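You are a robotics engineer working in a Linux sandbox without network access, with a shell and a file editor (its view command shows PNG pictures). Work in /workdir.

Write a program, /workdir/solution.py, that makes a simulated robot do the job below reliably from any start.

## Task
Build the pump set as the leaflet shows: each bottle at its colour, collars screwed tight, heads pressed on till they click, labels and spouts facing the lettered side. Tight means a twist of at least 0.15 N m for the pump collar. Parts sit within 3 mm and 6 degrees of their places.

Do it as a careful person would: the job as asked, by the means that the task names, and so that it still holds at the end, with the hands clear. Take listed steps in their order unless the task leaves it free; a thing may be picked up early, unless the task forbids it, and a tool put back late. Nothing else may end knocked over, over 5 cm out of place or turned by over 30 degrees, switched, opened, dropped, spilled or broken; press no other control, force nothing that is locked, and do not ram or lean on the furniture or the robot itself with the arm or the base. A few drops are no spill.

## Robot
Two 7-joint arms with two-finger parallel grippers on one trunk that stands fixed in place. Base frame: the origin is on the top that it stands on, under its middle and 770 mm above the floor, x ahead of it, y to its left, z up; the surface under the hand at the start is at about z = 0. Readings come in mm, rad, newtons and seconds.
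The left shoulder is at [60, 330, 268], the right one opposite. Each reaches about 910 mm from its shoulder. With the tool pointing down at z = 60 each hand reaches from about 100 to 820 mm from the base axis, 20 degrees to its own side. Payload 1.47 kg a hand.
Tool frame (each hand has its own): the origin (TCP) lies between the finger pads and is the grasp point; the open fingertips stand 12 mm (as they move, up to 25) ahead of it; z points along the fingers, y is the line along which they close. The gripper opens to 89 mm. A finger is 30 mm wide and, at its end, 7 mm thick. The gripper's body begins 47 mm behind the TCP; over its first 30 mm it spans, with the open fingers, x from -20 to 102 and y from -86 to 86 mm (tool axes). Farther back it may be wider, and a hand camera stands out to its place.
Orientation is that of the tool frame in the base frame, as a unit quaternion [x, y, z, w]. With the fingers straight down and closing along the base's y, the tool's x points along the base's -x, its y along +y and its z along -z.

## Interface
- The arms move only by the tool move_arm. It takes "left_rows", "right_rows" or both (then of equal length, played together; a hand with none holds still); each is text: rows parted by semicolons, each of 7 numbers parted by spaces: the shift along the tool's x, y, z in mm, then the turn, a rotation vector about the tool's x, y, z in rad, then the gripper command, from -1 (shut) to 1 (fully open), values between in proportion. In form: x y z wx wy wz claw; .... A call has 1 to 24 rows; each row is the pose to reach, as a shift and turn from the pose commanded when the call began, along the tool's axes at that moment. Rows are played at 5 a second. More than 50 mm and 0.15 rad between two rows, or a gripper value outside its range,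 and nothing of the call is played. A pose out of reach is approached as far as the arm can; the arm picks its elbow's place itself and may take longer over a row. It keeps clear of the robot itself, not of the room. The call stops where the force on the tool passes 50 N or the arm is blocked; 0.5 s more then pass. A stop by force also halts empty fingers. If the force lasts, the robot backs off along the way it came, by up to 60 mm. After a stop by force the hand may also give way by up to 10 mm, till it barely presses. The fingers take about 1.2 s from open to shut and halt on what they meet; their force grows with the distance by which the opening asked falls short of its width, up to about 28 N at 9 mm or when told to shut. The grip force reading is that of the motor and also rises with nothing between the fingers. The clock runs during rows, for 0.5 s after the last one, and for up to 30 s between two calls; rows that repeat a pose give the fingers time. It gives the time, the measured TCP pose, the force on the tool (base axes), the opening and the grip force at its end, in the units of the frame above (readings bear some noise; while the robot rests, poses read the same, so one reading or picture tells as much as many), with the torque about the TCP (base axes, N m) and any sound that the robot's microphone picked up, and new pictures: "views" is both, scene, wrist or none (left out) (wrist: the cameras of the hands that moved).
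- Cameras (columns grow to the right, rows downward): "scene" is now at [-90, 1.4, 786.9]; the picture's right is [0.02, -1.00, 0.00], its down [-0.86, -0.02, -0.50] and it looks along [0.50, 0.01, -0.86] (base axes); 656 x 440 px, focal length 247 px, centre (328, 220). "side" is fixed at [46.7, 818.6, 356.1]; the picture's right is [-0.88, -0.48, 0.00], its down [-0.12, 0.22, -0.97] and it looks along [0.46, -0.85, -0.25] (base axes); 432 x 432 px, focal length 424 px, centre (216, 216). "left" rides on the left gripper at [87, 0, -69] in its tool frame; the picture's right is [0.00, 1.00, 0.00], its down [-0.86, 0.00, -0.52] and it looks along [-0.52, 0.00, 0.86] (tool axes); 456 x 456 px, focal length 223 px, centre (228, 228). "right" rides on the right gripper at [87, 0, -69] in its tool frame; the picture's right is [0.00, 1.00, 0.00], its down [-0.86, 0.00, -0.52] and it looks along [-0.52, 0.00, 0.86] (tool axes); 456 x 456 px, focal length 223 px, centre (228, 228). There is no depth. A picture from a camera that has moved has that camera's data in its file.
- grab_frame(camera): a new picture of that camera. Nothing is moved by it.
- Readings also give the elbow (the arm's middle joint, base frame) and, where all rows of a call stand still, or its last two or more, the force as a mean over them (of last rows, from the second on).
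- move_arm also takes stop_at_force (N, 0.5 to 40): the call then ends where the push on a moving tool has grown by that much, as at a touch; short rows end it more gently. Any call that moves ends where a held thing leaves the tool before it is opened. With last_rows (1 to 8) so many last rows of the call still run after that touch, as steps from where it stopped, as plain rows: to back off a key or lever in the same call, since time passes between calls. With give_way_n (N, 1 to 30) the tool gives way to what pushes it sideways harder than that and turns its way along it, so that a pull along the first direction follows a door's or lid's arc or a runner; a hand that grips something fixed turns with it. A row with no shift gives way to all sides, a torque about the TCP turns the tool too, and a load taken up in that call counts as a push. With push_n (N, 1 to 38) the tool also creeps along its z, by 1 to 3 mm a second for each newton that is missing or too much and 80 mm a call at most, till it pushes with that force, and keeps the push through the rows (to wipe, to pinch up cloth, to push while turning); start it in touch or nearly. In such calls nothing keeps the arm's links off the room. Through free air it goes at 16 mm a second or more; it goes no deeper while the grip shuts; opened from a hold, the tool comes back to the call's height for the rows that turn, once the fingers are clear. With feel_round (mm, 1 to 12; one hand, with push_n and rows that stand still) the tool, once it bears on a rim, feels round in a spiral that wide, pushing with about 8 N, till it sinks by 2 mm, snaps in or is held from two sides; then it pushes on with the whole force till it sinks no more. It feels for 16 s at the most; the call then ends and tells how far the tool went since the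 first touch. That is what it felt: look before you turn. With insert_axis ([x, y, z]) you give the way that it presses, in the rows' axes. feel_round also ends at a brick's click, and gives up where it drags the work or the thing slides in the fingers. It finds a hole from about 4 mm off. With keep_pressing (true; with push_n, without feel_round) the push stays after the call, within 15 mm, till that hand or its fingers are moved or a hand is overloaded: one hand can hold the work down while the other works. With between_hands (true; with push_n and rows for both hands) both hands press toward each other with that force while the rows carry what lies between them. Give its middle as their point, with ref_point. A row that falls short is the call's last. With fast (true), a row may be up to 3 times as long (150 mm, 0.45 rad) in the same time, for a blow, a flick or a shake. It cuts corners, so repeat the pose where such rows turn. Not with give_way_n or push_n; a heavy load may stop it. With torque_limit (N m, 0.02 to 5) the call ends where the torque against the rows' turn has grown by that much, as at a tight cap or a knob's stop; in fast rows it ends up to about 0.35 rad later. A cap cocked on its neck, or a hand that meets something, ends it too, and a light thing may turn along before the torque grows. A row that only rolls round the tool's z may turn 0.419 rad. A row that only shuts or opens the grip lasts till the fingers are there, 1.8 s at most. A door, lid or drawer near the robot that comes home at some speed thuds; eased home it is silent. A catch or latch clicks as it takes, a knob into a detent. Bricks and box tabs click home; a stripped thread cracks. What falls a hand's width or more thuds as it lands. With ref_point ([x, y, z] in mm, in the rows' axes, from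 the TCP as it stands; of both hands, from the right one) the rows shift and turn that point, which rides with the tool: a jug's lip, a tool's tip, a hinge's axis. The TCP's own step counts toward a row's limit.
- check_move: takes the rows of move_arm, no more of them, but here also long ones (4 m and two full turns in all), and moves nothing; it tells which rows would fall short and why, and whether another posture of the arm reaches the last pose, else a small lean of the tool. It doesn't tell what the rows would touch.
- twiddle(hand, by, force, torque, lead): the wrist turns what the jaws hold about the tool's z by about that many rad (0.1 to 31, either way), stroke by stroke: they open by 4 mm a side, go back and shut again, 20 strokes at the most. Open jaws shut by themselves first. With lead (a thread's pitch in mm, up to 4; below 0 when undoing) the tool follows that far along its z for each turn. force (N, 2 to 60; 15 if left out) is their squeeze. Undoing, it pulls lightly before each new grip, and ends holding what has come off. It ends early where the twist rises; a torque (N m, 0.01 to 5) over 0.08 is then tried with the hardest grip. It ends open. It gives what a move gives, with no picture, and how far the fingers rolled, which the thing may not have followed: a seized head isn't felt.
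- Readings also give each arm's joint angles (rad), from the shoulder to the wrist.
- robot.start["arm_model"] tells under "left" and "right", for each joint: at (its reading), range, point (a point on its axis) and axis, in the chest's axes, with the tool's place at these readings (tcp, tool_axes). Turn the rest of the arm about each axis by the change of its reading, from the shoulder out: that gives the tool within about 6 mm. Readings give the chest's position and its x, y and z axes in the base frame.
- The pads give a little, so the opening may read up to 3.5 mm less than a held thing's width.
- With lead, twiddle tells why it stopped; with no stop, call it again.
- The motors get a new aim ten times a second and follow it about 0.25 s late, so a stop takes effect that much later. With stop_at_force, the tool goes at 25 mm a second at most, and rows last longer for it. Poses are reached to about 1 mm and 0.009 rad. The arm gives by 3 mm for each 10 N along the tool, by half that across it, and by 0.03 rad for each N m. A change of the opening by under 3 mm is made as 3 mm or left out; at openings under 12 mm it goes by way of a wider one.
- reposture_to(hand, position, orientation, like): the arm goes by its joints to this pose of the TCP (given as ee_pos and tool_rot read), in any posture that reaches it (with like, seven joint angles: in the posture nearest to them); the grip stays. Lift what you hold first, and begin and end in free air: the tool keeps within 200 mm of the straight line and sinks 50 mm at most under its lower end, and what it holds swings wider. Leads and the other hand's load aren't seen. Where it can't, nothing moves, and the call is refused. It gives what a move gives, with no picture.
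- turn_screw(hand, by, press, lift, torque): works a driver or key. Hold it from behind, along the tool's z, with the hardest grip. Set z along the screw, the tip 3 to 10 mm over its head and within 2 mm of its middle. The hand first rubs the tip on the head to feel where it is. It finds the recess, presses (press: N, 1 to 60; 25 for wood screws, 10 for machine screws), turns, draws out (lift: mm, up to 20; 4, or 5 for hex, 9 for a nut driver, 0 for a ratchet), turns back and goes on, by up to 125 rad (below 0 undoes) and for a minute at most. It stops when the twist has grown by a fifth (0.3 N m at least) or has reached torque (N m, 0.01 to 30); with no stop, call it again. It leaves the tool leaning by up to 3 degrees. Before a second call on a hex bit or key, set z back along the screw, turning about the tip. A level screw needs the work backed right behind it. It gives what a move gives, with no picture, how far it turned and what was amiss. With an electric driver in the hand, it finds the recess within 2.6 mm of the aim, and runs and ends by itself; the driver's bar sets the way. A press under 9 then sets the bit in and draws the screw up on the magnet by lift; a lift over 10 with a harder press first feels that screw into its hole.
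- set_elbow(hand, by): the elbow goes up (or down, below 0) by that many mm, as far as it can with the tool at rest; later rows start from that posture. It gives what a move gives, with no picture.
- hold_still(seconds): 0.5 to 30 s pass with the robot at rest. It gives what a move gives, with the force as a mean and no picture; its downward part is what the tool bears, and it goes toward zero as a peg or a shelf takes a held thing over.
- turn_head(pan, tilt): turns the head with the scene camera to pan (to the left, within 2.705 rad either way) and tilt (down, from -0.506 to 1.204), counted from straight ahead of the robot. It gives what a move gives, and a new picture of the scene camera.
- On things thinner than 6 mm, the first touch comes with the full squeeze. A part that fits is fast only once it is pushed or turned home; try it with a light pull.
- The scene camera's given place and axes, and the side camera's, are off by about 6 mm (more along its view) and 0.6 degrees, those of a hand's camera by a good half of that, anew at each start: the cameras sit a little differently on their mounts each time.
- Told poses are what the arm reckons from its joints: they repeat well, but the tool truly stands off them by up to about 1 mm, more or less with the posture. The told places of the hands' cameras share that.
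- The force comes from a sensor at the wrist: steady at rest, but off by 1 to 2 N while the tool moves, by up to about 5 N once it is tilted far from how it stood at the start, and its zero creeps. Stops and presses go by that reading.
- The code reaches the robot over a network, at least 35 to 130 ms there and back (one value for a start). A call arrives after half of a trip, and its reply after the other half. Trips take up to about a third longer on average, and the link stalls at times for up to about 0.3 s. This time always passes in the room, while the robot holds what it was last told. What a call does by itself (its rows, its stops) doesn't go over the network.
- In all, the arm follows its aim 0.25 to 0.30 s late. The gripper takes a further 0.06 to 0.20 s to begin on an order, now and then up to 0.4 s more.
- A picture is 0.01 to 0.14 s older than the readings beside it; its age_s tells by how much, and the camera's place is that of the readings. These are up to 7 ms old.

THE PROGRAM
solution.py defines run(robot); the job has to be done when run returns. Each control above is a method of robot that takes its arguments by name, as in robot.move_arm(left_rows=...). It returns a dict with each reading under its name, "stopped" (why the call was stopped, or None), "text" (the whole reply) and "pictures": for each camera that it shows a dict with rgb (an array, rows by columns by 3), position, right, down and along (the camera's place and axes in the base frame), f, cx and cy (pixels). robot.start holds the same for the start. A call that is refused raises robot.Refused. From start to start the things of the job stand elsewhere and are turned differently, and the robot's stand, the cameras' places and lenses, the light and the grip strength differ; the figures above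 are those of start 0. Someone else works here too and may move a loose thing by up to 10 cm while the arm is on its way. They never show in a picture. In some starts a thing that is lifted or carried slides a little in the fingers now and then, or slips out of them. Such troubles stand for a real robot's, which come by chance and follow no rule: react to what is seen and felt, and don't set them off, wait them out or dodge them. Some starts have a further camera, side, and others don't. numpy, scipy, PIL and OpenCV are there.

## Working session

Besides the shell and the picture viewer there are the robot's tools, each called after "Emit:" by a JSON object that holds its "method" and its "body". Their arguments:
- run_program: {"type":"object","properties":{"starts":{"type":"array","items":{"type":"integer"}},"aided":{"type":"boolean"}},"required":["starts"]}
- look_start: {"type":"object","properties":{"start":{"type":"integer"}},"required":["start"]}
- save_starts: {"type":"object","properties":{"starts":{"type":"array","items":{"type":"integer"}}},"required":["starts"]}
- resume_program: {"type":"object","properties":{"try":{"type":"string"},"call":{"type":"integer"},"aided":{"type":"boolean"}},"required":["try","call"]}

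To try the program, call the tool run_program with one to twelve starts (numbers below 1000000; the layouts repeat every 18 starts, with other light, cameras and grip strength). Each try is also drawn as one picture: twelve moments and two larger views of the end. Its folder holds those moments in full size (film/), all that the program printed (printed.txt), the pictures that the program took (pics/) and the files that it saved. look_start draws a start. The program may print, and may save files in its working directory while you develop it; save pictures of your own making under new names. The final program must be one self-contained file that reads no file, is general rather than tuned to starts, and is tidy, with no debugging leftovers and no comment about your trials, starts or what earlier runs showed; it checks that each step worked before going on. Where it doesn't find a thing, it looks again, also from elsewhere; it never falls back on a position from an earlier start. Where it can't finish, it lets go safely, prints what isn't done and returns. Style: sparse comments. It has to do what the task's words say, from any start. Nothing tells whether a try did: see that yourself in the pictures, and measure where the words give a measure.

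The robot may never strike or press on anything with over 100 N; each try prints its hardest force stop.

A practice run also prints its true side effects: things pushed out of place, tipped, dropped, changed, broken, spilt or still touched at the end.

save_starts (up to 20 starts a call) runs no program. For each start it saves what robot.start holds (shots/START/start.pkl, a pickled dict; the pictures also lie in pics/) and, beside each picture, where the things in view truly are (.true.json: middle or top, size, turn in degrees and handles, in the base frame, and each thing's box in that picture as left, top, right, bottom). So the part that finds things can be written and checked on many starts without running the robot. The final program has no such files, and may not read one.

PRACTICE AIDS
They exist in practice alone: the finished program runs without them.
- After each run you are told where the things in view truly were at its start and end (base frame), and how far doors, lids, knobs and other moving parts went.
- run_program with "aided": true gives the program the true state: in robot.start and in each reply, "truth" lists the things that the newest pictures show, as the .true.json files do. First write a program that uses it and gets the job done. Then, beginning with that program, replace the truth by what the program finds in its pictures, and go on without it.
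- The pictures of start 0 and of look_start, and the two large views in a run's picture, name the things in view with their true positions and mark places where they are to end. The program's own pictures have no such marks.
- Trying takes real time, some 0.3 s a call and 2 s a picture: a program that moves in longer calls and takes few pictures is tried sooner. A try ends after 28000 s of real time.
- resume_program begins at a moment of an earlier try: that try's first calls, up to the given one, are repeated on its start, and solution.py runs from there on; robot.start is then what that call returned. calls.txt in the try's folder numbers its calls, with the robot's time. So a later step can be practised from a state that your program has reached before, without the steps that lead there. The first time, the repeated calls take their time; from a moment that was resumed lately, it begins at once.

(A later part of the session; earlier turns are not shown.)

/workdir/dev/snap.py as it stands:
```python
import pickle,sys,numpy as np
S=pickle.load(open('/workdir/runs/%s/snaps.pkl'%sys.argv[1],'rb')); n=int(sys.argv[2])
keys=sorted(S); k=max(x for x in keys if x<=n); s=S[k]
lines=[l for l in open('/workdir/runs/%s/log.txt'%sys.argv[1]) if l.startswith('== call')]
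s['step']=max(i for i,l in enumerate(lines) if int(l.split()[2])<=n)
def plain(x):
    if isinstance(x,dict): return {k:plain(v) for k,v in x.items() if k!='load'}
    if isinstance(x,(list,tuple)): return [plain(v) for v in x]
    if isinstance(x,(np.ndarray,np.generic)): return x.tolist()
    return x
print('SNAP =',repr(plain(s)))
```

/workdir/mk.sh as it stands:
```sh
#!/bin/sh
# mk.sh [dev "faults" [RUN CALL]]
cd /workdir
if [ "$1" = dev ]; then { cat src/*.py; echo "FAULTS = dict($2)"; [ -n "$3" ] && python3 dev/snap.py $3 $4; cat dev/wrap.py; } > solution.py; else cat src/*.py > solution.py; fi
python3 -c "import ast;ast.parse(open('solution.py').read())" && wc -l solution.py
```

```bash
cd /workdir; sed -n 420,580p src/70_job.py; cat src/60_world.py
```

```text
    def install(self, kind, k):
        if kind not in self.world.stacks[k]:
            arm = next((arm for arm in self.arms if arm.load), None) or self.fetch(kind, k)
            if arm.load.grasp.use is CLEAR:
                self.put_down(arm)
                raise Setback("the %s lies awkwardly" % kind.name)
            self.insert(self.hand_over(arm, k) if arm.load.grasp.use is GIVE else arm, k)

    def regrip(self, kind, k, roll, askew=0.0, rises=(0, -4)):
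        """Takes hold, from straight above, of a part that is in its place; returns the arm, the grasp and the part's pose."""
        world = self.world
        grasps = [grasp for grasp in kind.grasps if grasp.cost == 0]
        seat = world.seat(kind, k) @ spin(askew)
        ways = self.ways(self.nearest_first(seat[:3, 3]), [[seat @ grasp.T @ grasp.back, seat @ grasp.T] for grasp in grasps],
                         np.zeros(len(grasps)), grasps[0].opening, (kind, k), count=16, roll=roll)
        if not ways:
            raise Setback("the %s is out of reach" % kind.name)
        arm, grasp = ways[0].arm, grasps[ways[0].index]
        self.go(ways[0])
        world.track_caddy([arm.look()])
        arm.reach(world.seat(kind, k) @ spin(askew) @ grasp.T @ grasp.back, opening=grasp.opening)
        view = arm.look()
        world.track_caddy([view])
        fit = world.on_seat(kind, k, [view], rises, (0.7, 0.7, 1, 0.001, 0.001, 0.1))
        if abs(heading(inv(seat) @ fit.T)) > 0.3:
            raise Setback("the %s isn't turned as it seemed" % kind.name)
        self.take(arm, kind, grasp, fit.T)
        return arm, grasp, fit.T

    def tighten(self, k):
        arm, grasp, _ = self.regrip(COLLARS, k, (0, 3.5))
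        for _ in range(7):
            if "torque" in (arm.roll(1, 0.25, push_n=4, torque_limit=0.18) or ""):
                break
            arm.grip(grasp.opening)
            arm.roll(-1, 0.4)
            arm.grip(0)
        for _ in range(3):
            stopped = arm.call("twiddle", hand=arm.name, by=4, torque=0.25, lead=3)["stopped"] or ""
            if "torque" in stopped:
                break
        arm.opening = arm.width
        arm.move(arm.T @ shift(z=-15), arm.T @ grasp.back, step=12)
        if "torque" not in stopped:
            raise Setback("a collar doesn't come tight")
        self.world.tight[k] = True
        fit = self.world.on_seat(COLLARS, k, [arm.look()], (0, THREAD))
        if fit.support > 0.6 and fit.T[2, 3] > self.world.seat(COLLARS, k)[2, 3] + 2.5:
            self.world.tight[k] = False
            raise Setback("a collar isn't all the way down")

    def check_labels(self):
        """Looks at the bottles from the lettered side, and sets any anew that shows no label there."""
        world = self.world
        for k, kind in enumerate(BOTTLES):
            self.install(kind, k)
        front, arms = -world.caddy[:3, 1], self.nearest_first(world.caddy[:3, 3])
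        views = self.peek(arms, apply(world.caddy, (0, 0, 80)), np.arctan2(front[1], front[0]), 100, 130)
        if views:
            world.track_caddy(views)
        for k, kind in enumerate(BOTTLES):
            seat = world.seat(kind, k)
            if between(face_label(kind.tint, seat, views, world.screens((kind, k)))[0][:3, 1], seat[:3, 1]) > 1:
                world.stacks[k].pop()
                world.loose.append(Part(kind, seat, views, True))
                raise Setback("the %s's label faces another way" % kind.name)

    def fit_head(self, k):
        """Puts a head on. One that hasn't clicked is wiggled straight, and then pressed with the shut fingers."""
        world = self.world
        self.install(HEADS, k)
        if world.snapped[k]:
            return
        seat, T = world.seat(HEADS, k), self.check_seat(HEADS, k, [])
        rise = T[2, 3] - seat[2, 3]
        arm, grasp, _ = self.regrip(HEADS, k, (-0.2, 0.2), heading(inv(seat) @ T), [rise])
        clicks = arm.clicks
        arm.press(rise + 3, wiggle=0.13)
        self.let_go(arm, grasp)
        if arm.clicks == clicks:
            top = upright(apply(seat, (0, 0, HEAD[1].points[:, 2].max() + reach(0))), heading(arm.T))
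            arm.move(shift(z=25) @ top, opening=0)
            arm.move(top, step=2, stop_at_force=3)
            arm.press(rise + 3)
            arm.move(shift(z=25) @ top)
            arm.grip(40)
        if arm.clicks == clicks and gap(self.check_seat(HEADS, k, []), seat) > 2.5:
            raise Setback("a head doesn't click")
        world.snapped[k] = True

    def point_spout(self, k):
        world = self.world
        self.fit_head(k)
        for _ in range(3):
            seat = world.seat(HEADS, k)
            arms, front = self.nearest_first(seat[:3, 3]), -seat[:3, 1]
            views = self.peek(arms, apply(seat, HEADS.middle), np.arctan2(front[1], front[0]), 0, 70)
            askew = heading(inv(seat) @ self.check_seat(HEADS, k, views))
            if abs(askew) < 0.045:
                return
            arm, grasp, T = self.regrip(HEADS, k, (0, askew), askew)
            arm.move(arm.aim @ spin(heading(inv(world.seat(HEADS, k)) @ T)))
            self.let_go(arm, grasp)
        raise Setback("a spout stays askew")

    def persist(self, step, *arguments):
        """Tries a step until it works; returns why it was given up, if it was."""
        for _ in range(14):
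            try:
                if self.stale:
                    self.survey()
                return step(*arguments)
            except (Setback, self.robot.Refused, ValueError) as setback:  # ValueError: a fit with nothing to go by
                reason, self.stale = str(setback), self.stale or isinstance(setback, (Surprise, ValueError))
        return reason

    def steps(self):
        for k, kind in enumerate(BOTTLES):
            yield "the %s in its pocket" % kind.name, self.install, kind, k
        yield "the labels to the front", self.check_labels
        for k, colour in enumerate(COLOURS):
            yield "the pump of the %s bottle" % colour, self.install, PUMPS, k
        for k, colour in enumerate(COLOURS):
            yield "the collar of the %s bottle" % colour, self.install, COLLARS, k
            yield "tightening the %s bottle's collar" % colour, self.tighten, k
        for k, colour in enumerate(COLOURS):
            yield "the head of the %s bottle" % colour, self.fit_head, k
        for k, colour in enumerate(COLOURS):
            yield "the check of the %s bottle's spout" % colour, self.point_spout, k

    def finish(self):
        for arm in self.arms:
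            for _ in range(2):
                with contextlib.suppress(Setback, self.robot.Refused):
                    if arm.load:
                        self.put_down(arm)
                    self.park(arm)


def run(robot):
    job = Job(robot)
    steps = list(job.steps())
    try:
        while steps:
            reason = job.persist(*steps[0][1:])
            if reason:
                print("Gave up: %s." % reason)
                break
            steps.pop(0)
    finally:
        job.finish()
    print("Not done: %s." % "; ".join(step[0] for step in steps) if steps else "The pump set is built.")


# ---------------------------------------------------------------- what is where

class Part:
    """A loose part. T is its pose in the base frame or, while it is held, in the tool's."""

    def __init__(self, kind, T, views, sure):
        self.kind, self.T, self.views, self.sure = kind, T, views, sure
        self.grasp, self.origin, self.tries = None, T, 0

    @property
    def centre(self):
        return apply(self.T, self.kind.middle)

    def follow_in_hand(self, view):
        """Finds how the part sits in the fingers by now."""
        kind, taken = self.kind, inv(self.grasp.T)
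        pieces = PUMP[:2] + PUMP_TOP if kind is PUMPS else kind.pieces
        bulk, twist = (HEAD[1].points, 0.06) if kind is HEADS else (kind.corners, 0)
        screens = [(finger_pads(view.width) + finger_backs(view.width) + PALM, np.eye(4))]
        wobble = 0.006 if kind in BOTTLES else 0.08
        flat, crooked = (0.3, 0.2, 2, 0.006, 0.03, 0.006), (1.5, 1, 1.5, wobble, 0.08, wobble)

        def fit(T, slack, *rounds):
            for spans in rounds:
                body = Body(pieces, T, slack, self.grasp.pinch, True, screens, twist).refine([view], spans)
                T = body.T
            moved = min(np.linalg.norm(apply(T - before, bulk), axis=1).max() for before in (self.T, taken))
            evidence = (body.support - 0.4) * (body.count / 80 if twist else 1)
            sideways = abs(apply(T - taken, self.grasp.pinch)[0])
            body.merit = evidence - 0.09 * moved / np.sqrt(body.count + 1) - 0.015 * sideways - 0.1 * (slack is crooked)
            return body

        def leading(count):
            return sorted(fits, key=lambda body: -body.merit)[:count]

        fits = [fit(T, flat, (3, 2, 1, 0)) for T in (self.T, taken)]
        if twist:
            fits += [fit(self.T @ spin(a), flat, (3, 2, 1, 0)) for a in angles(48)]
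        if leading(1)[0].support < 0.88:
            pinch = apply(self.T, self.grasp.pinch)
            fits += [fit(pose(pinch + (x, 0, z), turn * EY) @ pose(-pinch) @ T, flat, (6, 4, 3), (2, 1, 0))
                     for T in [self.T] + [body.guess for body in leading(1) if twist]
                     for x in (0, -5, 5) for z in (0, 6, 13, 20, -5) for turn in (0, -0.15, 0.15)]
            fits += [fit(body.T, crooked, (4, 3, 2, 1, 0)) for body in leading(3)]
        if leading(1)[0].support > 0.35:
            self.T = leading(1)[0].T


def level(kind, T):
    """Stands a nearly upright part straight."""
    if tilt(T) > 0.1:
        return T
    return pose(apply(T, kind.middle), heading(T) * EZ) @ pose(-kind.middle)


class World:
    def __init__(self):
        self.caddy = self.rack = self.tray = self.leaflet = None
        self.fence = -400.0
        self.loose, self.stacks = [], [[], [], []]
        self.tight, self.snapped = [False] * 3, [False] * 3
        self.refuted = []  # kinds and places where a closer look found nothing

    def seat(self, kind, k):
        sunk = THREAD * (kind is COLLARS and self.tight[k])
        return self.caddy @ shift(PITCH * (k - 1), 0, kind.level - sunk)

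    def seated(self, but=None):
        return [(kind.pieces, self.seat(kind, k)) for k, stack in enumerate(self.stacks) for kind in stack if (kind, k) != but]

    def due(self):
        """The next part to go in and the number of its bottle, if any is left."""
        k = int(np.argmin([len(stack) for stack in self.stacks]))
        return [(kind, k) for kind in [BOTTLES[k], PUMPS, COLLARS, HEADS][len(self.stacks[k]):][:1]]

    def over_caddy(self, X):
        return nearest([(CADDY[:1], self.caddy)], X * (1, 1, 0) + EZ, 9) < 5

    def barred(self, X):
        """Whether points lie where no hand can go."""
        return (X[..., 1] < self.fence) | (nearest([(LEAFLET, self.leaflet)], X * (1, 1, 0) + EZ, 9) < 5)

    def floors(self, point):
        return (BOTTLES[0].level, CADDY_TOP) if self.over_caddy(point) else (0, BOARD_TOP)

    def roofed(self, part):
        """Whether the shelf keeps a part from being lifted straight up."""
        X = apply(part.T, part.kind.corners)
        return X[:, 2].max() < SHELF_TOP and nearest([(SHELF, self.rack)], X * (1, 1, 0) + SHELF_TOP * EZ, 9).min() < 3

    def fixtures(self):
        return [(MAST + FEET, np.eye(4)), (LEAFLET, self.leaflet), (SHELF, self.rack @ shift(z=-2))]

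    def screens(self, but=None):
        """What may hide a part from a camera."""
        return (self.fixtures() + [(CADDY[:1], self.caddy)] + self.seated(but)
                + [(part.kind.pieces, part.T) for part in self.loose if part is not but and part.kind in BOTTLES])

    def solids(self, but=None):
        """What the arms have to keep clear of. The sides of the table aren't looked over, so they count as full."""
        sides = [Piece(box((100, 700), (-1000, self.fence - away), (0, high))) for away, high in ((0, 310), (170, 465))]
        solids = [(MAST + BOUNDS + sides, np.eye(4))]
        if self.leaflet is None:
            return solids + [([Piece(box((430, 900), (-480, 700), (0, 275)))], np.eye(4))]
        solids += [(LEAFLET, self.leaflet), (RACK, self.rack), (TRAY, self.tray), (CADDY, self.caddy)]
        return solids + self.seated(but) + [(part.kind.pieces, part.T) for part in self.loose if part is not but]

    def free_spots(self, near):
        """Places on the table with room around them, the best first."""
        spots = pad(range(200, 501, 30), range(-300, 301, 30), 0)
        room = nearest(self.solids() + [(FEET, np.eye(4))], spots + 4 * EZ, 110)
        merit = np.where(room > 45, room - 0.1 * np.linalg.norm(spots - near, axis=1), -np.inf)
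        while merit.max() > -np.inf:
            yield spots[merit.argmax()]
            merit[np.linalg.norm(spots - spots[merit.argmax()], axis=1) < 80] = -np.inf

    def find_fixtures(self, views):
        filled = [(colour, 0.3, pad(PITCH * (k - 1) + np.array([-17, 17]), (-17, 17), 100))
                  for k, colour in enumerate(COLOURS) if self.stacks[k]]
        score, caddy = spot(views, CADDY_PROBES + filled, angles(60), 4)
        other, rack = spot(views, RACK_PROBES, angles(60), 6)
        if min(score, other) < 0.6:
            raise Surprise("the caddy or the rack isn't in sight")
        self.caddy, self.rack, self.tray = caddy, rack, spot(views, TRAY_PROBES, angles(72)[:36], 4)[1]
        if self.leaflet is None:
            self.fence = rack[1, 3] - 230
        self.leaflet = spot(views, LEAFLET_PROBES, np.radians(np.arange(-130, -49, 4)), 8)[1]

    def track_caddy(self, views, spans=(6, 4, 2, 0)):
        fit = Body(CADDY, self.caddy, (3, 3, 0.2, 0.001, 0.001, 0.03), screens=self.fixtures() + self.seated())
        if fit.refine(views, spans).support < 0.5:
            raise Surprise("the caddy has moved")
        self.caddy = fit.T

    def find_parts(self, views, held, anywhere):
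        """Makes a new list of the loose parts; anywhere, bottles are also sought on the caddy."""
        high, slack = [view for view in views if view.eye[2] > 350], (10, 10, 0.5, 0.001, 0.001, 0.1)
        self.rack, self.tray = [Body(pieces, T, slack, screens=self.fixtures()).refine(high, (10, 6, 4, 2, 0)).T
                                for pieces, T in ((RACK_FACES, self.rack), (TRAY, self.tray))]
        self.loose = []
        for x in (-PUMP_PITCH, 0, PUMP_PITCH):
            T = self.rack @ shift(x, SHELF_Y, SHELF_TOP)
            near = best_views(views, T[:3, 3], 20)
            fit = Body(PUMP[2:], T, (3, 3, 0.3, 0.003, 0.003, 0)).refine(near, (5, 3, 2, 0))
            if fit.support > 0.45:
                self.loose.append(Part(PUMPS, fit.T, near, True))
        for kind in BOTTLES + [PUMPS, COLLARS, HEADS]:
            if self.missing(kind, held):
                self.loose += self.search(kind, self.missing(kind, held), views, anywhere and kind in BOTTLES)

    def missing(self, kind, held):
        known = [part.kind for part in self.loose + held] + sum(self.stacks, [])
        return max((1 if kind in BOTTLES else 3) - known.count(kind), 0)

    def sightings(self, kind, count, views, on_caddy):
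        """The scores and centres of what looks most like such a part."""
        screens, large = self.screens(), kind.length > 100
        floors = self.floors(self.caddy[:3, 3]) if on_caddy else [BOARD_TOP / 2]
        area = (self.caddy[:2, 3] - 120, self.caddy[:2, 3] + 120) if on_caddy else FLOOR
        turns = kind.turns(24 if large else 12, floors)
        scores, places = sweep(views, kind.probes, turns, *area, 5 if kind in BOTTLES else 3, screens)
        X = np.dstack([places, np.full(places.shape[:2], floors[-1] + 26)])
        scores[:, (nearest(screens, X, 9) < 6) | self.barred(X) | (self.over_caddy(X) != on_caddy)] = -9
        return [(score, apply(T, kind.middle)) for score, T in peaks(scores, places, turns, count, 60 if large else 28)
                if score > 0.25]

    def search(self, kind, count, views, anywhere):
        screens, found = self.screens(), []
        refuted = [place for other, place in self.refuted if other is kind]
        sightings = self.sightings(kind, count + 2 + min(len(refuted), 3), views, False)
        for score, centre in sightings + (self.sightings(kind, 2, views, True) if anywhere else []):
            near = best_views(views, centre, 0.4 * kind.length, self.fixtures())
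            if near and sum(sure for _, sure, _ in found) < count:
                fit = identify(kind, near, centre, screens, self.floors(centre))
                part = Part(kind, level(kind, fit.T), views if kind in BOTTLES else near,
                            fit.support > 0.65 and tilt(fit.T) < 0.1 and len(near) > 1)
                doubt = sum(norm(part.centre - place) < 25 for place in refuted) + (len(near) < 2)
                apart = all(norm(part.centre - other.centre) > 15 for other in self.loose + [entry[2] for entry in found])
                if fit.merit + score > 1.1 and apart and not self.barred(part.centre):
                    found.append((fit.merit + 0.5 * score - 0.4 * doubt, fit.support > 0.7 and not doubt, part))
        return [part for _, _, part in sorted(found, key=lambda entry: -entry[0])[:count]]

    def track(self, part, views, spans):
        """Follows a loose part in new pictures."""
        kind, lean = part.kind, 0.004 if tilt(part.T) < 0.02 else 0.02
        pieces = PUMP_TOP if kind is PUMPS and part.T[2, 3] > SHELF_TOP + 5 else kind.pieces
        fit = Body(pieces, part.T, (2, 2, 0.4, lean, lean, 0.05), kind.middle, screens=self.screens(part))
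        if fit.refine(views, spans).count > 15:
            if fit.support < 0.45:
                raise Surprise("the %s has moved" % kind.name)
            part.T = fit.T

    def on_seat(self, kind, k, views, rises=(0,), slack=(0.7, 0.7, 2, 0.005, 0.005, 0.1)):
        """Fits a part at or over its place on a bottle."""
        pieces = PUMP_TOP if kind is PUMPS else kind.pieces
        screens = [(CADDY[:1], self.caddy)] + self.seated((kind, k))

        def fit(T):
            return Body(pieces, T, slack, kind.middle, screens=screens).refine(views)

        best = max((fit(shift(z=rise) @ self.seat(kind, k)) for rise in rises), key=lambda body: body.support)
        if kind is HEADS:
            best = max((fit(best.guess @ spin(a)) for a in angles(48)), key=lambda body: body.count * (body.support - 0.4))
        if kind is PUMPS and looks(views, "white", apply(best.T, ring(5, 1, 8))) < 0.4:
            best.support = 0.0  # a bare neck has much the same outline
        return best

    def near_seat(self, kind, k, views):
        return self.on_seat(kind, k, views, (0, 5, 12, 28), (3, 3, 4, 0.1, 0.1, 0.2))

    def lodged(self, kind, k, T, within):
        """Whether a part at that pose is in its place. A head also counts while it is only stuck on its stem."""
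        x, y, z = (T - self.seat(kind, k))[:3, 3]
        if kind is HEADS:
            return np.hypot(x, y) < within and z < kind.entry - 1.5
        return norm((x, y, z)) < within

    def search_seat(self, kind, k, views):
        """Takes note of a part that has come to lie in its place or just over it."""
        fit = self.near_seat(kind, k, views)
        if fit.support > 0.55:
            self.loose = [part for part in self.loose if part.kind is not kind or gap(part.T, fit.T) > 30]
            if self.lodged(kind, k, fit.T, 2.5) and (tilt(fit.T) < 0.05 or kind is HEADS):
                self.stacks[k].append(kind)
            else:
                self.loose.append(Part(kind, fit.T, views, True))
```

```bash
cd /workdir; cat dev/x_press.py; cat dev/wrap.py; cat src/45_kinds.py
```

```text
def plain_run(robot):
    job = Job(robot); arm = job.arms[1]; w = job.world; arm.opening = 0; job.stale = False
    def truth(tag):
        arm.look()
        things = robot.truth['things'] if isinstance(robot.truth, dict) else robot.truth
        print(tag, [(t['name'][-6:], t['centre'], t['yaw'], t['tilt']) for t in things if norm(np.array(t['centre'][:2]) - (278, 48)) < 25 and 'caddy' not in t['name']])
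    goal = shift(z=-20) @ arm.T
    grasp = [g for g in HEADS.grasps if g.cost == 0][0]
    if FAULTS['mode'] == 'wedge':
        arm.move(shift(z=-2.5) @ goal, step=5, stop_at_force=4); left = arm.T[2, 3] - goal[2, 3]
        arm.move(shift(z=-left - 8) @ arm.aim, step=2, stop_at_force=26); arm.move(arm.T)
        job.let_go(arm, grasp); truth('first press')
        if FAULTS.get('both'):
            goal = upright(apply(w.seat(HEADS, 1), (0, 0, HEAD[1].points[:, 2].max() + reach(0))), heading(arm.T))
            arm.move(shift(z=25) @ goal, opening=0); arm.move(shift(z=-10) @ goal, step=2, stop_at_force=32); arm.move(shift(z=25) @ goal); arm.grip(40); truth('second')
        w.stacks[1].append(HEADS); w.loose = []
    else:
        arm.load = Part(HEADS, inv(grasp.T), [], True); arm.load.grasp = grasp
        print('lower', job.lower(arm, shift(*FAULTS.get('off', (0, 0))) @ goal), arm.clicks); w.snapped[1] = arm.clicks > 0
        job.let_go(arm, grasp); truth('after'); w.stacks[1].append(HEADS); w.loose = []
    for _ in range(2):
        try: job.fit_head(1); break
        except Setback: pass
    job.peek([arm], apply(w.seat(HEADS, 1), HEADS.middle), 0, 0, 100); truth('end'); print(w.snapped)


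# ================= development wrapper (not part of the final program)
import pickle, sys, time, traceback
SHOTS = []
LOG = open('log.txt', 'w')
def log(*a): print(*a, file=LOG, flush=True)
def fmt(T): return '%s yaw %.1f tilt %.1f' % (T[:3, 3].round(1), np.degrees(heading(T)), np.degrees(tilt(T)))
def stack(n=2): return '<'.join(f.name for f in traceback.extract_stack()[::-1] if f.name not in ('stack', 'f', 'call', 'play', 'run', '<module>', '_run_code', '_run_module_as_main', 'persist', 'setback', 'move', 'look', 'repose', 'wrapped', '__init__', '<listcomp>', '<lambda>', '<genexpr>'))[:70]
class Spy:
    def __init__(s, r):
        s.r = r; s.start = r.start; s.Refused = r.Refused; s.truth = []; s.n = 0; s.drop_at = None
        s.state = {k: v for k, v in r.start.items() if k not in ('pictures', 'truth', 'text')}
    def __getattr__(s, n):
        def f(**kw):
            if s.drop_at is not None and s.n >= s.drop_at:
                s.drop_at = None
                for arm in JOBS[0].arms:
                    if arm.load:
                        log('** injected drop of', arm.load.kind.name, arm.T[:3, 3].round()); print('** drop', arm.load.kind.name, arm.T[:3, 3].round())
                        s.r.move_arm(**{arm.name + '_rows': '0 0 0 0 0 0 %.3f' % ((arm.width + 12) / 44.5 - 1)}); s.r.move_arm(**{arm.name + '_rows': '0 0 0 0 0 0 -1'}); s.n += 2
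            s.n += 1
            try: o = getattr(s.r, n)(**kw)
            except s.r.Refused as e:
                log('   REFUSED', n, stack(), str(e)[:300], {k: np.round(v, 2).tolist() if isinstance(v, list) else v for k, v in kw.items() if 'rows' not in k}); s.n -= 1; raise
            s.state.update({k: v for k, v in o.items() if k not in ('pictures', 'truth', 'text')})
            h = kw.get('hand') or kw.get('camera') or ('left' if 'left_rows' in kw else 'right')
            extra = [l for l in o['text'].split('\n') if not l.startswith(('t:', 'left_', 'right_', 'chest', 'head pan', 'left joints', 'right joints'))]
            if n == 'grab_frame':
                log('  #%d shot %d %s %s' % (s.n, len(SHOTS), h, stack()))
            elif h in ('left', 'right'):
                log('  #%d [%.1f] %s %s %s p%s w%.1f F%s %s %s' % (s.n, s.state['t'], h[0], n[:4], stack()[:34], np.round(s.state[h + '_ee_pos'], 1).tolist(), s.state[h + '_grip_width'],
                    np.round(s.state[h + '_wrist_force']).astype(int).tolist(), {k: v for k, v in kw.items() if isinstance(v, (int, float))} or '', ' | '.join(extra)[:300]))
            if o.get('pictures'):
                s.truth = o.get('truth') or []
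                for c, p in o['pictures'].items():
                    SHOTS.append(dict(p, cam=c, truth=o.get('truth'), state=dict(s.state), tag=stack(), call=s.n))
            return o
        return f
NAMES = {'pump': 'dip tube pump', 'collar': 'pump collar', 'head': 'pump head'}
def versus(robot, kind, T):
    things = robot.truth['things'] if isinstance(robot.truth, dict) else robot.truth
    name = 'pump caddy' if kind is None else NAMES.get(kind.name, kind.name)
    X = apply(T, CADDY[0].points if kind is None else kind.points)
    lo, hi = (CADDY[0].points if kind is None else kind.points).min(0), (CADDY[0].points if kind is None else kind.points).max(0)
    c = apply(T, (lo + hi) / 2)
    same = [t for t in things if name in t['name'] or (kind in BOTTLES and kind.tint in t['name'] and 'bottle' in t['name'])]
    if not same: return fmt(T) + ' (no truth)'
    t = min(same, key=lambda t: norm(c - t['centre']))
    return '%s err %s yaw %.1f/%.1f tilt %.1f/%.1f' % (c.round(1), (c - t['centre']).round(1), np.degrees(heading(T)), t['yaw'], np.degrees(tilt(T)), t['tilt'])
def hook(cls, name, after=None, before=None):
    plain = getattr(cls, name)
    def wrapped(*a, **k):
        if before: before(*a, **k)
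        out = plain(*a, **k)
        if after: after(out, *a, **k)
        return out
    setattr(cls, name, wrapped)
JOBS = []
def snapshot(job):
    w = job.world
    return dict(tray=w.tray, caddy=w.caddy, rack=w.rack, leaflet=w.leaflet, fence=w.fence, parts=[(p.kind.name, p.T, p.sure) for p in w.loose],
                stacks=[[k.name for k in s] for s in w.stacks], tight=list(w.tight), calibrated=[a.name for a in job.calibrated],
                arms={a.name: dict(mount=a.mount.T, gains=a.mount.gains, opening=a.opening,
                                   load=a.load and (a.load.kind.name, a.load.T, a.load.grasp.T, a.load.origin)) for a in job.arms})
SNAPS = {}
plain_run = run
def run(robot):
    robot = Spy(robot)
    np.set_printoptions(suppress=True, linewidth=200)
    def setback(self, *a): Exception.__init__(self, *a); log('!!', type(self).__name__, a, stack()); print('[%d] %s' % (robot.state['t'], a[0]))
    Setback.__init__ = setback
    hook(Job, '__init__', lambda o, j, r: JOBS.append(j))
    def step(j, step, *a):
        log('== call %d t %.0f cpu %.0f' % (robot.n, robot.state['t'], time.process_time()), step.__name__, [getattr(x, 'name', x) for x in a]); SNAPS[robot.n] = snapshot(j)
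    hook(Job, 'persist', before=step)
    hook(Job, 'survey', lambda o, j: log('survey: caddy', fmt(j.world.caddy), 'rack', fmt(j.world.rack), 'tray', fmt(j.world.tray), ''.join('\n     %s %s %s' % (p.kind.name, fmt(p.T), p.sure) for p in j.world.loose)))
    hook(Job, 'examine', lambda o, j, p: log(' examined', p.kind.name, fmt(p.T)))
    hook(Job, 'plan', lambda o, j, p, k: log(' plan', p.kind.name, o[0] and (o[0].arm.name, round(o[0].cost, 1), o[1].use, 'lean %.0f' % np.degrees(lean(p.T @ o[1].T)), o[0].posture.round(2))))
    hook(World, 'track', lambda o, w, p, *a: log(' track', p.kind.name, versus(robot, p.kind, p.T)))
    hook(World, 'track_caddy', lambda o, w, *a: log(' caddy', versus(robot, None, w.caddy)))
    hook(World, 'on_seat', lambda o, w, kind, k, *a, **kw: log(' on_seat', kind.name, k, 'sup %.2f n %d' % (o.support, o.count), 'off', (inv(w.seat(kind, k)) @ o.T)[:3, 3].round(1), versus(robot, kind, o.T)))
    hook(Job, 'check_load', lambda o, j, arm: log(' load', arm.load.kind.name, 'slid', (arm.load.grasp.T @ arm.load.T)[:3, 3].round(1), np.degrees(rotvec(arm.load.grasp.T @ arm.load.T)).round(1), versus(robot, arm.load.kind, arm.T @ arm.load.T)))
    def moved(o, arm, *goals, **k):
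        if not o['stopped'] and gap(arm.T, goals[-1]) > 0: ERRS.append(gap(arm.T, goals[-1]))
        if not o['stopped'] and gap(arm.T, goals[-1]) > 2.5: log('   OFF by', (arm.T[:3, 3] - goals[-1][:3, 3]).round(1))
    ERRS, SUPS = [], []
    def followed(o, part, view):
        best = [b for b in SUPS if b.T is part.T]
        log('    first %.2f' % SUPS[0].support, 'best %.2f n %d' % (best[0].support, best[0].count) if best else 'kept', 'of', len(SUPS)); SUPS.clear()
    hook(Part, 'follow_in_hand', followed)
    hook(Arm, 'move', moved)
    plain_refine = Body.refine
    def refine(bodies, views, *a, **k):
        out = plain_refine(bodies, views, *a, **k)
        if sys._getframe(1).f_code.co_name == 'fit': SUPS.append(out)
        if sys._getframe(1).f_code.co_name in ('track', 'track_caddy'): log('    (sup %.2f n %d)' % (out.support, out.count))
        return out
    Body.refine = refine
    rng = np.random.default_rng(int(sum(p['rgb'].sum() for p in (robot.start.get('pictures') or {}).values())) + FAULTS.get('seed', 0))
    def reposed(o, arm, goal):
        if np.abs(goal - arm.q).max() > 0.2 and not o: log('   POSTURE off', goal.round(2), (arm.q - goal).round(2))
    hook(Arm, 'repose', reposed)
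    def restore(o, j, r):
        w, K = j.world, {k.name: k for k in BOTTLES + [PUMPS, COLLARS, HEADS]}
        w.caddy, w.rack, w.leaflet, w.fence = np.array(SNAP['caddy']), np.array(SNAP['rack']), np.array(SNAP['leaflet']), SNAP['fence']
        w.tray = np.array(SNAP['tray'])
        w.loose = [Part(K[n], np.array(T), [], False) for n, T, s in SNAP['parts']]
        w.stacks, w.tight = [[K[n] for n in s] for s in SNAP['stacks']], SNAP['tight']; w.snapped = [len(s) == 4 for s in w.stacks]
        j.calibrated, j.begun, j.surveys = set(j.arms), True, 1
        for a in j.arms: a.mount.T, a.mount.gains, a.opening = np.array(SNAP['arms'][a.name]['mount']), np.float32(SNAP['arms'][a.name]['gains']), min(a.width, OPEN - 1)
        steps = list(j.steps())[SNAP['step']:][:FAULTS.get('steps', 99)]
        j.steps = lambda: iter(steps)
    if 'SNAP' in globals(): hook(Job, '__init__', restore)
    left = dict(FAULTS)
    def chance(name, p):
        if left.get(name, 0) > 0 and rng.random() < p:
            left[name] -= 1; return True
    def picked(o, j, *a):
        if chance('drop', FAULTS.get('p', 0.25)): robot.drop_at = robot.n + int(rng.choice([0, 0, 1, 1, 2, 2, 3, 4, 6]))
    hook(Job, 'pick', picked)
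    def examined(o, j, p):
        if p.kind in BOTTLES and chance('label', 0.25):
            p.T = p.T @ spin(np.pi / 2 * rng.integers(1, 4)); log('** injected label'); print('** label')
    hook(Job, 'examine', examined)
    def guarded(plain):
        def wrapped(*a):
            try: return plain(*a)
            except ValueError: log('!! ValueError', traceback.format_exc()); print('ValueError'); raise
        wrapped.__name__ = plain.__name__
        return wrapped
    for name in ('survey', 'install', 'tighten', 'check_labels', 'point_spout', 'fit_head'): setattr(Job, name, guarded(getattr(Job, name)))
    askew, plain_seat = [0], World.seat
    World.seat = lambda w, kind, k: plain_seat(w, kind, k) @ spin(askew[0] * (kind is HEADS))
    def inserting(j, arm, k):
        if arm.load.kind is HEADS and chance('spout', 0.3):
            askew[0] = rng.choice([-1, 1]) * rng.choice([0.15, 0.5, 1.0, 2.5]); log('** injected askew', askew); print('** askew', askew)
        elif chance('caddy', 0.05):
            j.world.caddy = shift(*rng.uniform(-60, 60, 2)) @ j.world.caddy; log('** injected caddy'); print('** caddy')
    hook(Job, 'insert', before=inserting)
    hook(Job, 'let_go', lambda *a: askew.__setitem__(0, 0))
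    try: plain_run(robot)
    finally:
        log('end t %.0f cpu %.0f' % (robot.state['t'], time.process_time()), 'move errors', np.percentile(ERRS + [0], (50, 90, 99)).round(2))
        pickle.dump(SHOTS, open('shots.pkl', 'wb')); pickle.dump(SNAPS, open('snaps.pkl', 'wb'))


# ---------------------------------------------------------------- the parts

DOWN = frame((0, 0, 0), -EZ, EX)


TAKE, GIVE, CLEAR = "to put it in its place", "to pass it to the other hand", "to get it out of a tight spot"


class Grasp:
    """A pinch on a part's axis at a height, so far from the pads' middle line and tips.

    T is the tool in the part's frame, and back the step from there to where the approach begins.
    """

    def __init__(self, use, width, play, height, turn, aside, inset, cost, standoff=45):
        self.use, self.width, self.opening, self.cost = use, width, width + 2 * play, cost
        self.back = shift(z=-standoff)
        self.pinch = np.array([0, 0, height], float)
        self.T = pose(self.pinch) @ turn @ DOWN @ shift(aside, 0, inset - reach(width))

    def holds(self, width):
        """Whether the shut fingers have the part as meant. One that is only cleared may turn in them."""
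        return (4 if self.use is CLEAR else self.width - 4) < width < self.width + 4


def takes(width, play, depths, azimuths):
    """Grasps from the part's top. A pitched pad has the axis near its low corner."""
    return [Grasp(TAKE, width, play, height, spin(azimuth) @ spin(pitch, EY), (inset - 15) * 2 * pitch, inset,
                  0.5 * i + 2 * abs(pitch) + extra)
            for i, (height, inset) in enumerate(depths) for azimuth, extra in azimuths for pitch in (0, -0.25, 0.25, -0.5, 0.5)]


def gives(width, play, depths, count):
    """Grasps that leave the part's top free."""
    return [Grasp(GIVE, width, play, height, spin(azimuth) @ spin(pitch, EY), (15 - edge) * np.clip(2 * np.sin(pitch), -1, 1),
                  inset, 4 + i + 16 * max(np.cos(pitch), 0) ** 2)
            for i, (height, edge, inset) in enumerate(depths) for azimuth in angles(count)
            for pitch in np.radians([70, 80, 90, 105, 120, 140, 160, 180, 200, 220, 240, 255, 270, 280, 290])]


def ends(length):
    """Grasps on both ends of a lying part."""
    return [Grasp(CLEAR, length, 4.5, length / 2, spin(azimuth) @ spin(side * np.pi / 2, EX), 0, inset, 10 - 0.4 * inset)
            for inset in (1, -2, -4.5) for azimuth in angles(24) for side in (-1, 1)]


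def pinches(kind, T):
    """Narrow grasps on a part as it lies, which lean away from something beside or above it."""
    X, (x, y, _) = apply(T, skin(kind.pieces, 2)), apply(T, (0, 0, kind.waist))
    found, deepest = [], max(X[:, 2].min() + 2.5, X[:, 2].max() - 40)
    for azimuth, z in itertools.product(angles(24), {deepest, max(deepest, BOARD_TOP + 3)}):
        middle = pose((x, y, z), azimuth * EZ)
        along, across, _ = apply(inv(middle), X).T
        across = across[np.abs(along) < 24]
        turn, width = inv(T) @ middle @ shift(y=(across.min() + across.max()) / 2), round(np.ptp(across))
        found += [Grasp(CLEAR, width, 3, 0, turn @ shift(side * corner) @ spin(side * pitch, EY),
                        -16 * side, 0, 12 + 0.08 * width + 0.1 * corner * pitch, 45 + 80 * pitch)
                  for side in (-1, 1)
                  for pitch, corner in ((0.1, 14), (0.25, 22), (0.25, 10), (0.4, 16), (0.6, 6), (0.8, 0), (0.8, 9))]
    return sorted((grasp for grasp in found if grasp.opening < OPEN), key=lambda grasp: grasp.opening)


class Kind:
    """A sort of part: its shape, its looks, the ways it can lie (lean and roll), and how it is handled.

    level is the height of its origin once in place, entry how far above that it begins to engage,
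    drop the height from which nothing more can catch it, and play how far off its axis it still goes in.
    """

    def __init__(self, name, pieces, probes, lies, period, waist, level, entry, drop, play, grasps):
        self.name, self.pieces, self.probes, self.tint = name, pieces, probes, probes[0][0]
        self.period, self.waist, self.grasps = period, waist, grasps
        self.level, self.entry, self.drop, self.play = level, entry, drop, play
        self.points = np.vstack([piece.points for piece in pieces])
        self.middle = np.array([0, 0, (self.points[:, 2].min() + self.points[:, 2].max()) / 2])
        self.length, self.round = float(np.ptp(self.points, axis=0).max()), period < 1
        self.corners = skin(pieces, 22)
        self.rests = [self.resting(spin(lean, EX) @ spin(roll) @ pose(-self.middle)) for lean, roll in lies]

    def resting(self, T):
        return shift(z=-apply(T, self.points)[:, 2].min()) @ T

    def apart(self, A, B):
        """The angle between two poses, leaving out turns that the shape doesn't show."""
        D = inv(A) @ B
        return np.hypot(tilt(D), wrap(np.arctan2(D[1, 0] - D[0, 1], D[0, 0] + D[1, 1]), self.period))

    def turns(self, count, floors, rests=None):
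        return [shift(z=z) @ spin(a) @ rest for z in floors for rest in rests or self.rests for a in angles(count)
                if a < self.period - 0.01 or 0.1 < tilt(rest) < 3]


def bottle(colour):
    inside = np.vstack([box((-17, 17), (-17, 17), (8, 50, 76, 90)), ring(11, 104, 4)])
    outside = np.vstack([box((-31, 31), (-14, 14), (20, 90)), box((-30, 30), (-30, 30), (20, 90)), pad((-20, 20), (-9, 9), 108),
                         pad((-10, 10), (-10, 10), -9), [(0, 0, 120)] * 2])
    probes = [(colour, 1, inside), (colour, -0.8, outside), ("hole", 0.25, ring(5, 112, 4)),
              ("white", 0.3, box((-12, 12), (-12, 12), (54, 76))), ("white", -0.3, outside)]
    return Kind(colour + " bottle", BOTTLE, probes, [(0, 0), (0.22, 0), (0.22, np.pi / 4), (np.pi / 2, 0)], np.pi / 2,
                waist=46.5, level=12, entry=28, drop=20, play=2,
                grasps=takes(48, 8, [(80, 13)], [(a, 0) for a in angles(4)]) + gives(48, 8, [(30, 15, 12), (42, 15, 8)], 4))


ALL_ROUND = [(a, 0) for a in angles(16)]
BOTTLES = [bottle(colour) for colour in COLOURS]
PUMPS = Kind("pump", PUMP, [("white", 1, box([0], [0], (-80, -60, -40, -25, -15, -5, 0, 5, 15, 28))),
                            ("white", -1, box((-17, 17), [0], (-80, -55, -30, -10, 12, 30)))],
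             [(1.48, 0)], 0.1, waist=-5, level=124, entry=97, drop=15, play=3,
             grasps=takes(14.3, 8, [(12, 7.5)], ALL_ROUND) + gives(15, 6, [(-14, 6, 5)], 24))
COLLARS = Kind("collar", COLLAR, [("grey", 1, ring(12.5, 18, 10)), ("dark", 0.6, ring(3, 18, 4)),
                                  ("dark", -0.6, ring(12.5, 18, 10)), ("grey", -1, ring(25, 12, 10))],
               [(0, 0), (np.pi, 0), (np.pi / 2, 0)], 0.1, waist=10, level=116, entry=44, drop=6.5, play=0.8,
               grasps=takes(34, 5.5, [(11.5, 7), (14.5, 5)], ALL_ROUND) + gives(34, 5, [(1, 4.5, 5)], 24) + ends(20))
HEADS = Kind("head", HEAD, [("black", 1, np.vstack([lathe((4, 4), (7, 17), n=4), [(0, -17, 18.5), (0, -25, 18), (0, -33, 16)]])),
                            ("black", -1, np.vstack([ring(19, 15, 8)[[0, 1, 2, 3, 4, 5, 7]], pad((-10, 10), [-28], 17),
                                                    [(0, -19, 4), (0, 0, -7), (0, 0, 30)]]))],
             [(0, 0), (np.pi, 0)] + [(lean, s * 1.34) for lean in (1.3, 1.57) for s in (-1, 1)], 2 * np.pi,
             waist=15, level=148.8, entry=11, drop=14, play=1,
             grasps=takes(24.8, 6, [(17.5, 7.5), (18, 5)], [(s * np.pi / 2 + d, abs(d)) for s in (-1, 1) for d in (0, -0.3, 0.3)])
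             + gives(17.2, 5, [(2.5, 5, 5), (3, 4, 3.2)], 36) + ends(22.8))
```

```bash
cd /workdir; cp -r src dev/src_v5; ./mk.sh dev "mode='lower'" 038_start201 359; cat dev/x_press.py >> solution.py; ls runs | tail -5
```

```text
2082 solution.py
038_start204
038_start214
039_start201
040_start201
041_start201
```

Emit:
{"method": "resume_program", "body": {"try": "038_start201", "call": 380, "aided": true}}

```text
start 201: the program ran to its end; ended at 714 s after 80 calls; force stops 0; side effects: none; picture: runs/042_start201/film.png
truly, at the start (base frame, mm): pump caddy middle [276.0, 51.0, 20.0], turned 38.0 degrees; teal pump bottle middle [315.0, 329.0, 64.0], turned 24.0 degrees; dip tube pump middle [411.0, -177.0, 81.0], turned -85.0 degrees; purple pump bottle middle [440.0, 299.0, 64.0], turned -111.0 degrees; dip tube pump middle [417.0, -239.0, 81.0], turned -85.0 degrees; orange pump bottle middle [197.0, 219.0, 61.0], turned 131.0 degrees; dip tube pump middle [423.0, -301.0, 81.0], turned -85.0 degrees; pump collar middle [360.0, -172.0, 18.0], turned 122.0 degrees; pump head middle [189.0, -164.0, 19.0], turned -129.0 degrees; pump collar middle [337.0, -266.0, 18.0], turned -19.0 degrees; pump head middle [282.0, -235.0, 19.0], turned 1.0 degrees; pump collar middle [329.0, -362.0, 15.0], turned 145.0 degrees; pump head middle [229.0, -333.0, 19.0], turned -127.0 degrees; pump parts rack middle [328.0, -248.0, 56.0], turned -85.0 degrees; leaflet middle [633.0, 132.0, 133.0], turned -76.0 degrees; hair roller middle [300.0, -604.0, 133.0], turned 180.0 degrees
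truly, at the end (base frame, mm): pump caddy middle [276.0, 51.0, 20.0], turned 38.0 degrees; teal pump bottle middle [218.0, 6.0, 68.0], turned 39.0 degrees; dip tube pump middle [217.0, 6.0, 93.0], turned -21.0 degrees; purple pump bottle middle [276.0, 51.0, 68.0], turned 39.0 degrees; dip tube pump middle [276.0, 51.0, 93.0], turned -22.0 degrees; orange pump bottle middle [335.0, 96.0, 68.0], turned 39.0 degrees; dip tube pump middle [335.0, 96.0, 93.0], turned -17.0 degrees; pump collar middle [276.0, 51.0, 120.0], turned -125.0 degrees; pump head middle [284.0, 40.0, 161.0], turned 37.0 degrees; pump collar middle [218.0, 6.0, 120.0], turned -85.0 degrees; pump head middle [281.0, -236.0, 19.0], turned 1.0 degrees; pump collar middle [335.0, 96.0, 120.0], turned 157.0 degrees; pump head middle [226.0, -5.0, 160.0], turned 38.0 degrees; bottle board middle [322.0, 291.0, 4.0], turned -88.0 degrees; pump parts rack middle [327.0, -248.0, 56.0], turned -84.0 degrees; leaflet middle [633.0, 132.0, 133.0], turned -76.0 degrees
lower False 0
after [('bottle', [275.0, 51.0, 68.0], 38.0, 0), ('e pump', [276.0, 51.0, 93.0], -23.0, 0), ('collar', [275.0, 51.0, 120.0], -126.0, 0), ('p head', [284.0, 40.0, 167.0], 37.0, 0)]
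end [('bottle', [276.0, 51.0, 68.0], 39.0, 0), ('e pump', [276.0, 51.0, 93.0], -22.0, 0), ('collar', [276.0, 51.0, 120.0], -125.0, 0), ('p head', [284.0, 40.0, 161.0], 37.0, 0)]
[True, True, False]
```

```bash
cd /workdir; grep -v "shot\|repo\|(sup\|peek" runs/042_start201/log.txt | cut -c1-210
```

```text
  #1 [625.8] r move lower<plain_run p[274.9, 55.4, 194.2] w24.0 F[-1, 1, 0] {'stop_at_force': 4} stopped in row 5 (right hand): the force on the tool changed by as much as was asked; the commanded pose now lies
  #2 [626.6] r move press<lower<plain_run p[275.0, 55.4, 194.2] w24.0 F[-1, 1, 4]  
  #3 [627.4] r move press<lower<plain_run p[275.1, 56.0, 194.4] w24.0 F[-1, -1, 7]  
   OFF by [0.3 0.6 4.2]
  #4 [628.2] r move press<lower<plain_run p[275.0, 56.2, 194.4] w24.0 F[-1, -1, 10]  
   OFF by [0.3 1.2 6.2]
  #5 [629.0] r move press<lower<plain_run p[275.0, 55.9, 194.4] w24.0 F[-1, 0, 0]  
  #6 [630.0] r move lower<plain_run p[275.0, 54.0, 196.5] w24.0 F[-1, 1, 0]  
  #7 [631.3] r move lower<plain_run p[275.4, 54.1, 192.2] w24.0 F[-1, 0, 2] {'stop_at_force': 3} 
  #8 [632.5] r move lower<plain_run p[275.7, 53.8, 189.0] w24.0 F[0, 1, -1] {'stop_at_force': 4} stopped in row 2 (right hand): the force on the tool changed by as much as was asked; the commanded pose now lies
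  #9 [633.5] r move press<lower<plain_run p[275.9, 54.1, 188.8] w24.0 F[0, 0, 1]  
  #10 [634.2] r move press<lower<plain_run p[275.2, 54.5, 188.8] w24.0 F[-1, -1, 5]  
   OFF by [-0.4  0.9  3.8]
  #11 [635.0] r move press<lower<plain_run p[275.9, 54.3, 188.9] w24.0 F[-1, -2, 9]  
   OFF by [-0.   1.2  5.9]
  #12 [635.8] r move press<lower<plain_run p[275.4, 54.8, 189.1] w24.0 F[-1, 1, -1]  
  #13 [636.8] r move lower<plain_run p[273.1, 55.2, 191.7] w24.0 F[0, 1, -1]  
  #14 [638.3] r move lower<plain_run p[273.6, 55.4, 189.5] w24.0 F[0, 0, 0] {'stop_at_force': 3} stopped in row 4 (right hand): the force on the tool changed by as much as was asked; the commanded pose now lies
  #15 [639.3] r move lower<plain_run p[274.5, 55.3, 191.3] w24.0 F[0, 1, -1]  
  #16 [640.7] r move lower<plain_run p[274.9, 54.7, 189.3] w24.0 F[-1, 0, 0] {'stop_at_force': 3} stopped in row 4 (right hand): the force on the tool changed by as much as was asked; the commanded pose now lie
  #17 [641.8] r move lower<plain_run p[273.6, 54.5, 191.3] w24.0 F[-1, 0, -2]  
  #18 [643.3] r move lower<plain_run p[274.2, 54.5, 189.5] w24.0 F[-1, 0, 0] {'stop_at_force': 3} stopped in row 4 (right hand): the force on the tool changed by as much as was asked; the commanded pose now lie
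  #19 [644.2] r move lower<plain_run p[273.8, 54.9, 191.1] w24.0 F[0, 1, -1]  
  #20 [645.7] r move lower<plain_run p[274.0, 55.3, 189.6] w24.0 F[0, 0, 0] {'stop_at_force': 3} stopped in row 4 (right hand): the force on the tool changed by as much as was asked; the commanded pose now lies
  #21 [646.7] r move lower<plain_run p[275.2, 53.9, 190.7] w24.0 F[-1, 1, -2]  
  #22 [648.0] r move lower<plain_run p[275.6, 53.7, 189.6] w24.0 F[-1, 0, 0] {'stop_at_force': 3} stopped in row 4 (right hand): the force on the tool changed by as much as was asked; the commanded pose now lie
  #23 [649.0] r move lower<plain_run p[275.7, 54.5, 190.9] w24.0 F[0, 1, -2]  
  #24 [650.2] r move lower<plain_run p[275.6, 54.4, 189.6] w24.0 F[-1, 0, 0] {'stop_at_force': 3} stopped in row 3 (right hand): the force on the tool changed by as much as was asked; the commanded pose now lie
  #25 [651.2] r move lower<plain_run p[273.0, 55.7, 191.1] w24.0 F[0, 1, -2]  
  #26 [652.6] r move lower<plain_run p[273.4, 56.0, 190.0] w24.0 F[-1, 0, 0] {'stop_at_force': 3} stopped in row 4 (right hand): the force on the tool changed by as much as was asked; the commanded pose now lie
  #27 [653.6] r move lower<plain_run p[275.4, 52.2, 192.0] w24.0 F[-1, 1, -1]  
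  #28 [654.9] r move lower<plain_run p[275.8, 52.3, 189.8] w24.0 F[0, 1, 0] {'stop_at_force': 3} stopped in row 4 (right hand): the force on the tool changed by as much as was asked; the commanded pose now lies
  #29 [655.8] r move lower<plain_run p[274.3, 57.0, 191.0] w24.0 F[-1, 0, -2]  
  #30 [657.2] r move lower<plain_run p[274.0, 56.2, 190.3] w24.0 F[0, 1, 0] {'stop_at_force': 3} stopped in row 4 (right hand): the force on the tool changed by as much as was asked; the commanded pose now lies
  #31 [658.2] r move lower<plain_run p[273.9, 53.3, 191.8] w24.0 F[0, 1, -2]  
  #32 [659.8] r move lower<plain_run p[274.1, 53.8, 190.3] w24.0 F[0, 0, 0] {'stop_at_force': 3} stopped in row 4 (right hand): the force on the tool changed by as much as was asked; the commanded pose now lies
  #33 [660.8] r move lower<plain_run p[275.6, 55.3, 192.0] w24.0 F[-1, 1, -2]  
  #34 [662.2] r move lower<plain_run p[276.0, 55.8, 190.5] w24.0 F[-1, 0, 0] {'stop_at_force': 3} stopped in row 4 (right hand): the force on the tool changed by as much as was asked; the commanded pose now lie
  #35 [663.2] r move lower<plain_run p[272.1, 53.9, 192.1] w24.0 F[0, 1, -1]  
  #36 [664.6] r move lower<plain_run p[273.0, 54.5, 190.4] w24.0 F[0, 0, 0] {'stop_at_force': 3} stopped in row 4 (right hand): the force on the tool changed by as much as was asked; the commanded pose now lies
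  #37 [665.6] r move lower<plain_run p[276.1, 53.1, 191.9] w24.0 F[0, 0, -2]  
  #38 [667.1] r move lower<plain_run p[276.5, 53.3, 190.2] w24.0 F[0, 0, 0] {'stop_at_force': 3} stopped in row 4 (right hand): the force on the tool changed by as much as was asked; the commanded pose now lies
  #39 [668.1] r move lower<plain_run p[273.3, 56.6, 192.1] w24.0 F[0, 1, -2]  
  #40 [669.5] r move lower<plain_run p[273.2, 56.6, 190.8] w24.0 F[0, 0, 0] {'stop_at_force': 3} stopped in row 4 (right hand): the force on the tool changed by as much as was asked; the commanded pose now lies
  #41 [670.5] r move lower<plain_run p[274.2, 51.7, 193.0] w24.0 F[0, 0, -1]  
  #42 [672.0] r move lower<plain_run p[274.5, 52.6, 190.5] w24.0 F[0, 1, 0] {'stop_at_force': 3} stopped in row 4 (right hand): the force on the tool changed by as much as was asked; the commanded pose now lies
  #43 [673.0] r move lower<plain_run p[275.9, 55.9, 192.5] w24.0 F[0, 1, -1]  
  #44 [674.3] r move lower<plain_run p[276.1, 55.8, 190.6] w24.0 F[-1, 0, 0] {'stop_at_force': 3} stopped in row 3 (right hand): the force on the tool changed by as much as was asked; the commanded pose now lie
  #45 [675.3] r move lower<plain_run p[272.4, 53.3, 193.0] w24.0 F[0, 1, -1]  
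  #46 [676.8] r move lower<plain_run p[273.2, 53.9, 190.4] w24.0 F[0, 0, 0] {'stop_at_force': 3} stopped in row 4 (right hand): the force on the tool changed by as much as was asked; the commanded pose now lies
  #47 [678.0] r move grip<let_go<plain_run p[272.0, 54.0, 190.6] w36.9 F[-1, 1, 0]  
  #48 [679.6] r move let_go<plain_run p[272.0, 53.3, 235.2] w36.9 F[0, 1, 0]  
 on_seat head 1 sup 0.00 n 0 off [0. 0. 0.] [284.5  39.6 160.2] err [ 0.5 -0.4 -6.8] yaw 37.8/37.0 tilt 0.1/0.0
 on_seat head 1 sup 0.94 n 204 off [-0.7  0.3  6.8] [283.7  39.5 167.2] err [-0.3 -0.5  0.2] yaw 37.7/37.0 tilt 0.7/0.0
 caddy [275.7  50.6  20. ] err [-0.3 -0.4  0. ] yaw 37.7/38.0 tilt 0.1/0.0
  #62 [696.1] r move reach<regrip<fit_head<plain_run p[276.0, 50.7, 229.4] w36.9 F[-1, 1, 0]  
 caddy [275.8  50.5  20. ] err [-0.2 -0.5 -0. ] yaw 37.7/38.0 tilt 0.1/0.0
 on_seat head 1 sup 0.96 n 76 off [-0.6 -0.2  6.7] [283.8  39.3 166.9] err [-0.2 -0.7 -0.1] yaw 37.4/37.0 tilt 0.1/0.0
  #64 [697.7] r move take<regrip<fit_head<plain_run p[275.2, 50.6, 218.5] w36.9 F[-1, 1, 0]  
  #65 [699.4] r move take<regrip<fit_head<plain_run p[274.9, 50.5, 191.0] w36.9 F[0, 0, 0] {'stop_at_force': 6} 
  #66 [700.8] r move grip<take<regrip<fit_head<plain_ru p[275.0, 50.6, 190.8] w24.9 F[0, 0, 0]  
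  #67 [701.6] r move press<fit_head<plain_run p[275.6, 50.8, 190.8] w24.9 F[-1, 0, 3]  
  #68 [702.4] r move press<fit_head<plain_run p[275.5, 51.0, 190.0] w24.9 F[-1, 0, 6]  
   OFF by [0.6 0.9 3.4]
  #69 [703.2] r move press<fit_head<plain_run p[275.5, 51.1, 189.4] w24.9 F[-1, -1, 8]  
   OFF by [0.9 1.2 4.8]
  #70 [703.9] r move press<fit_head<plain_run p[275.6, 51.0, 189.0] w24.9 F[-1, -1, 9]  
   OFF by [1.4 1.5 6.4]
  #71 [704.7] r move press<fit_head<plain_run p[275.4, 51.1, 188.3] w24.9 F[-1, -2, 12]  
   OFF by [1.6 1.9 7.7]
  #72 [705.5] r move press<fit_head<plain_run p[275.1, 51.1, 184.6] w24.9 F[1, 0, 8]  heard: snap
   OFF by [1.6 2.2 6. ]
  #73 [706.3] r move press<fit_head<plain_run p[275.1, 51.1, 184.6] w24.9 F[0, 1, 0]  
  #74 [707.5] r move grip<let_go<fit_head<plain_run p[275.1, 51.1, 184.6] w36.3 F[0, 1, 0]  
  #75 [709.1] r move let_go<fit_head<plain_run p[274.8, 51.2, 230.5] w36.3 F[0, 0, 0]  
end t 714 cpu 4 move errors [0.91 5.63 7.49]
```

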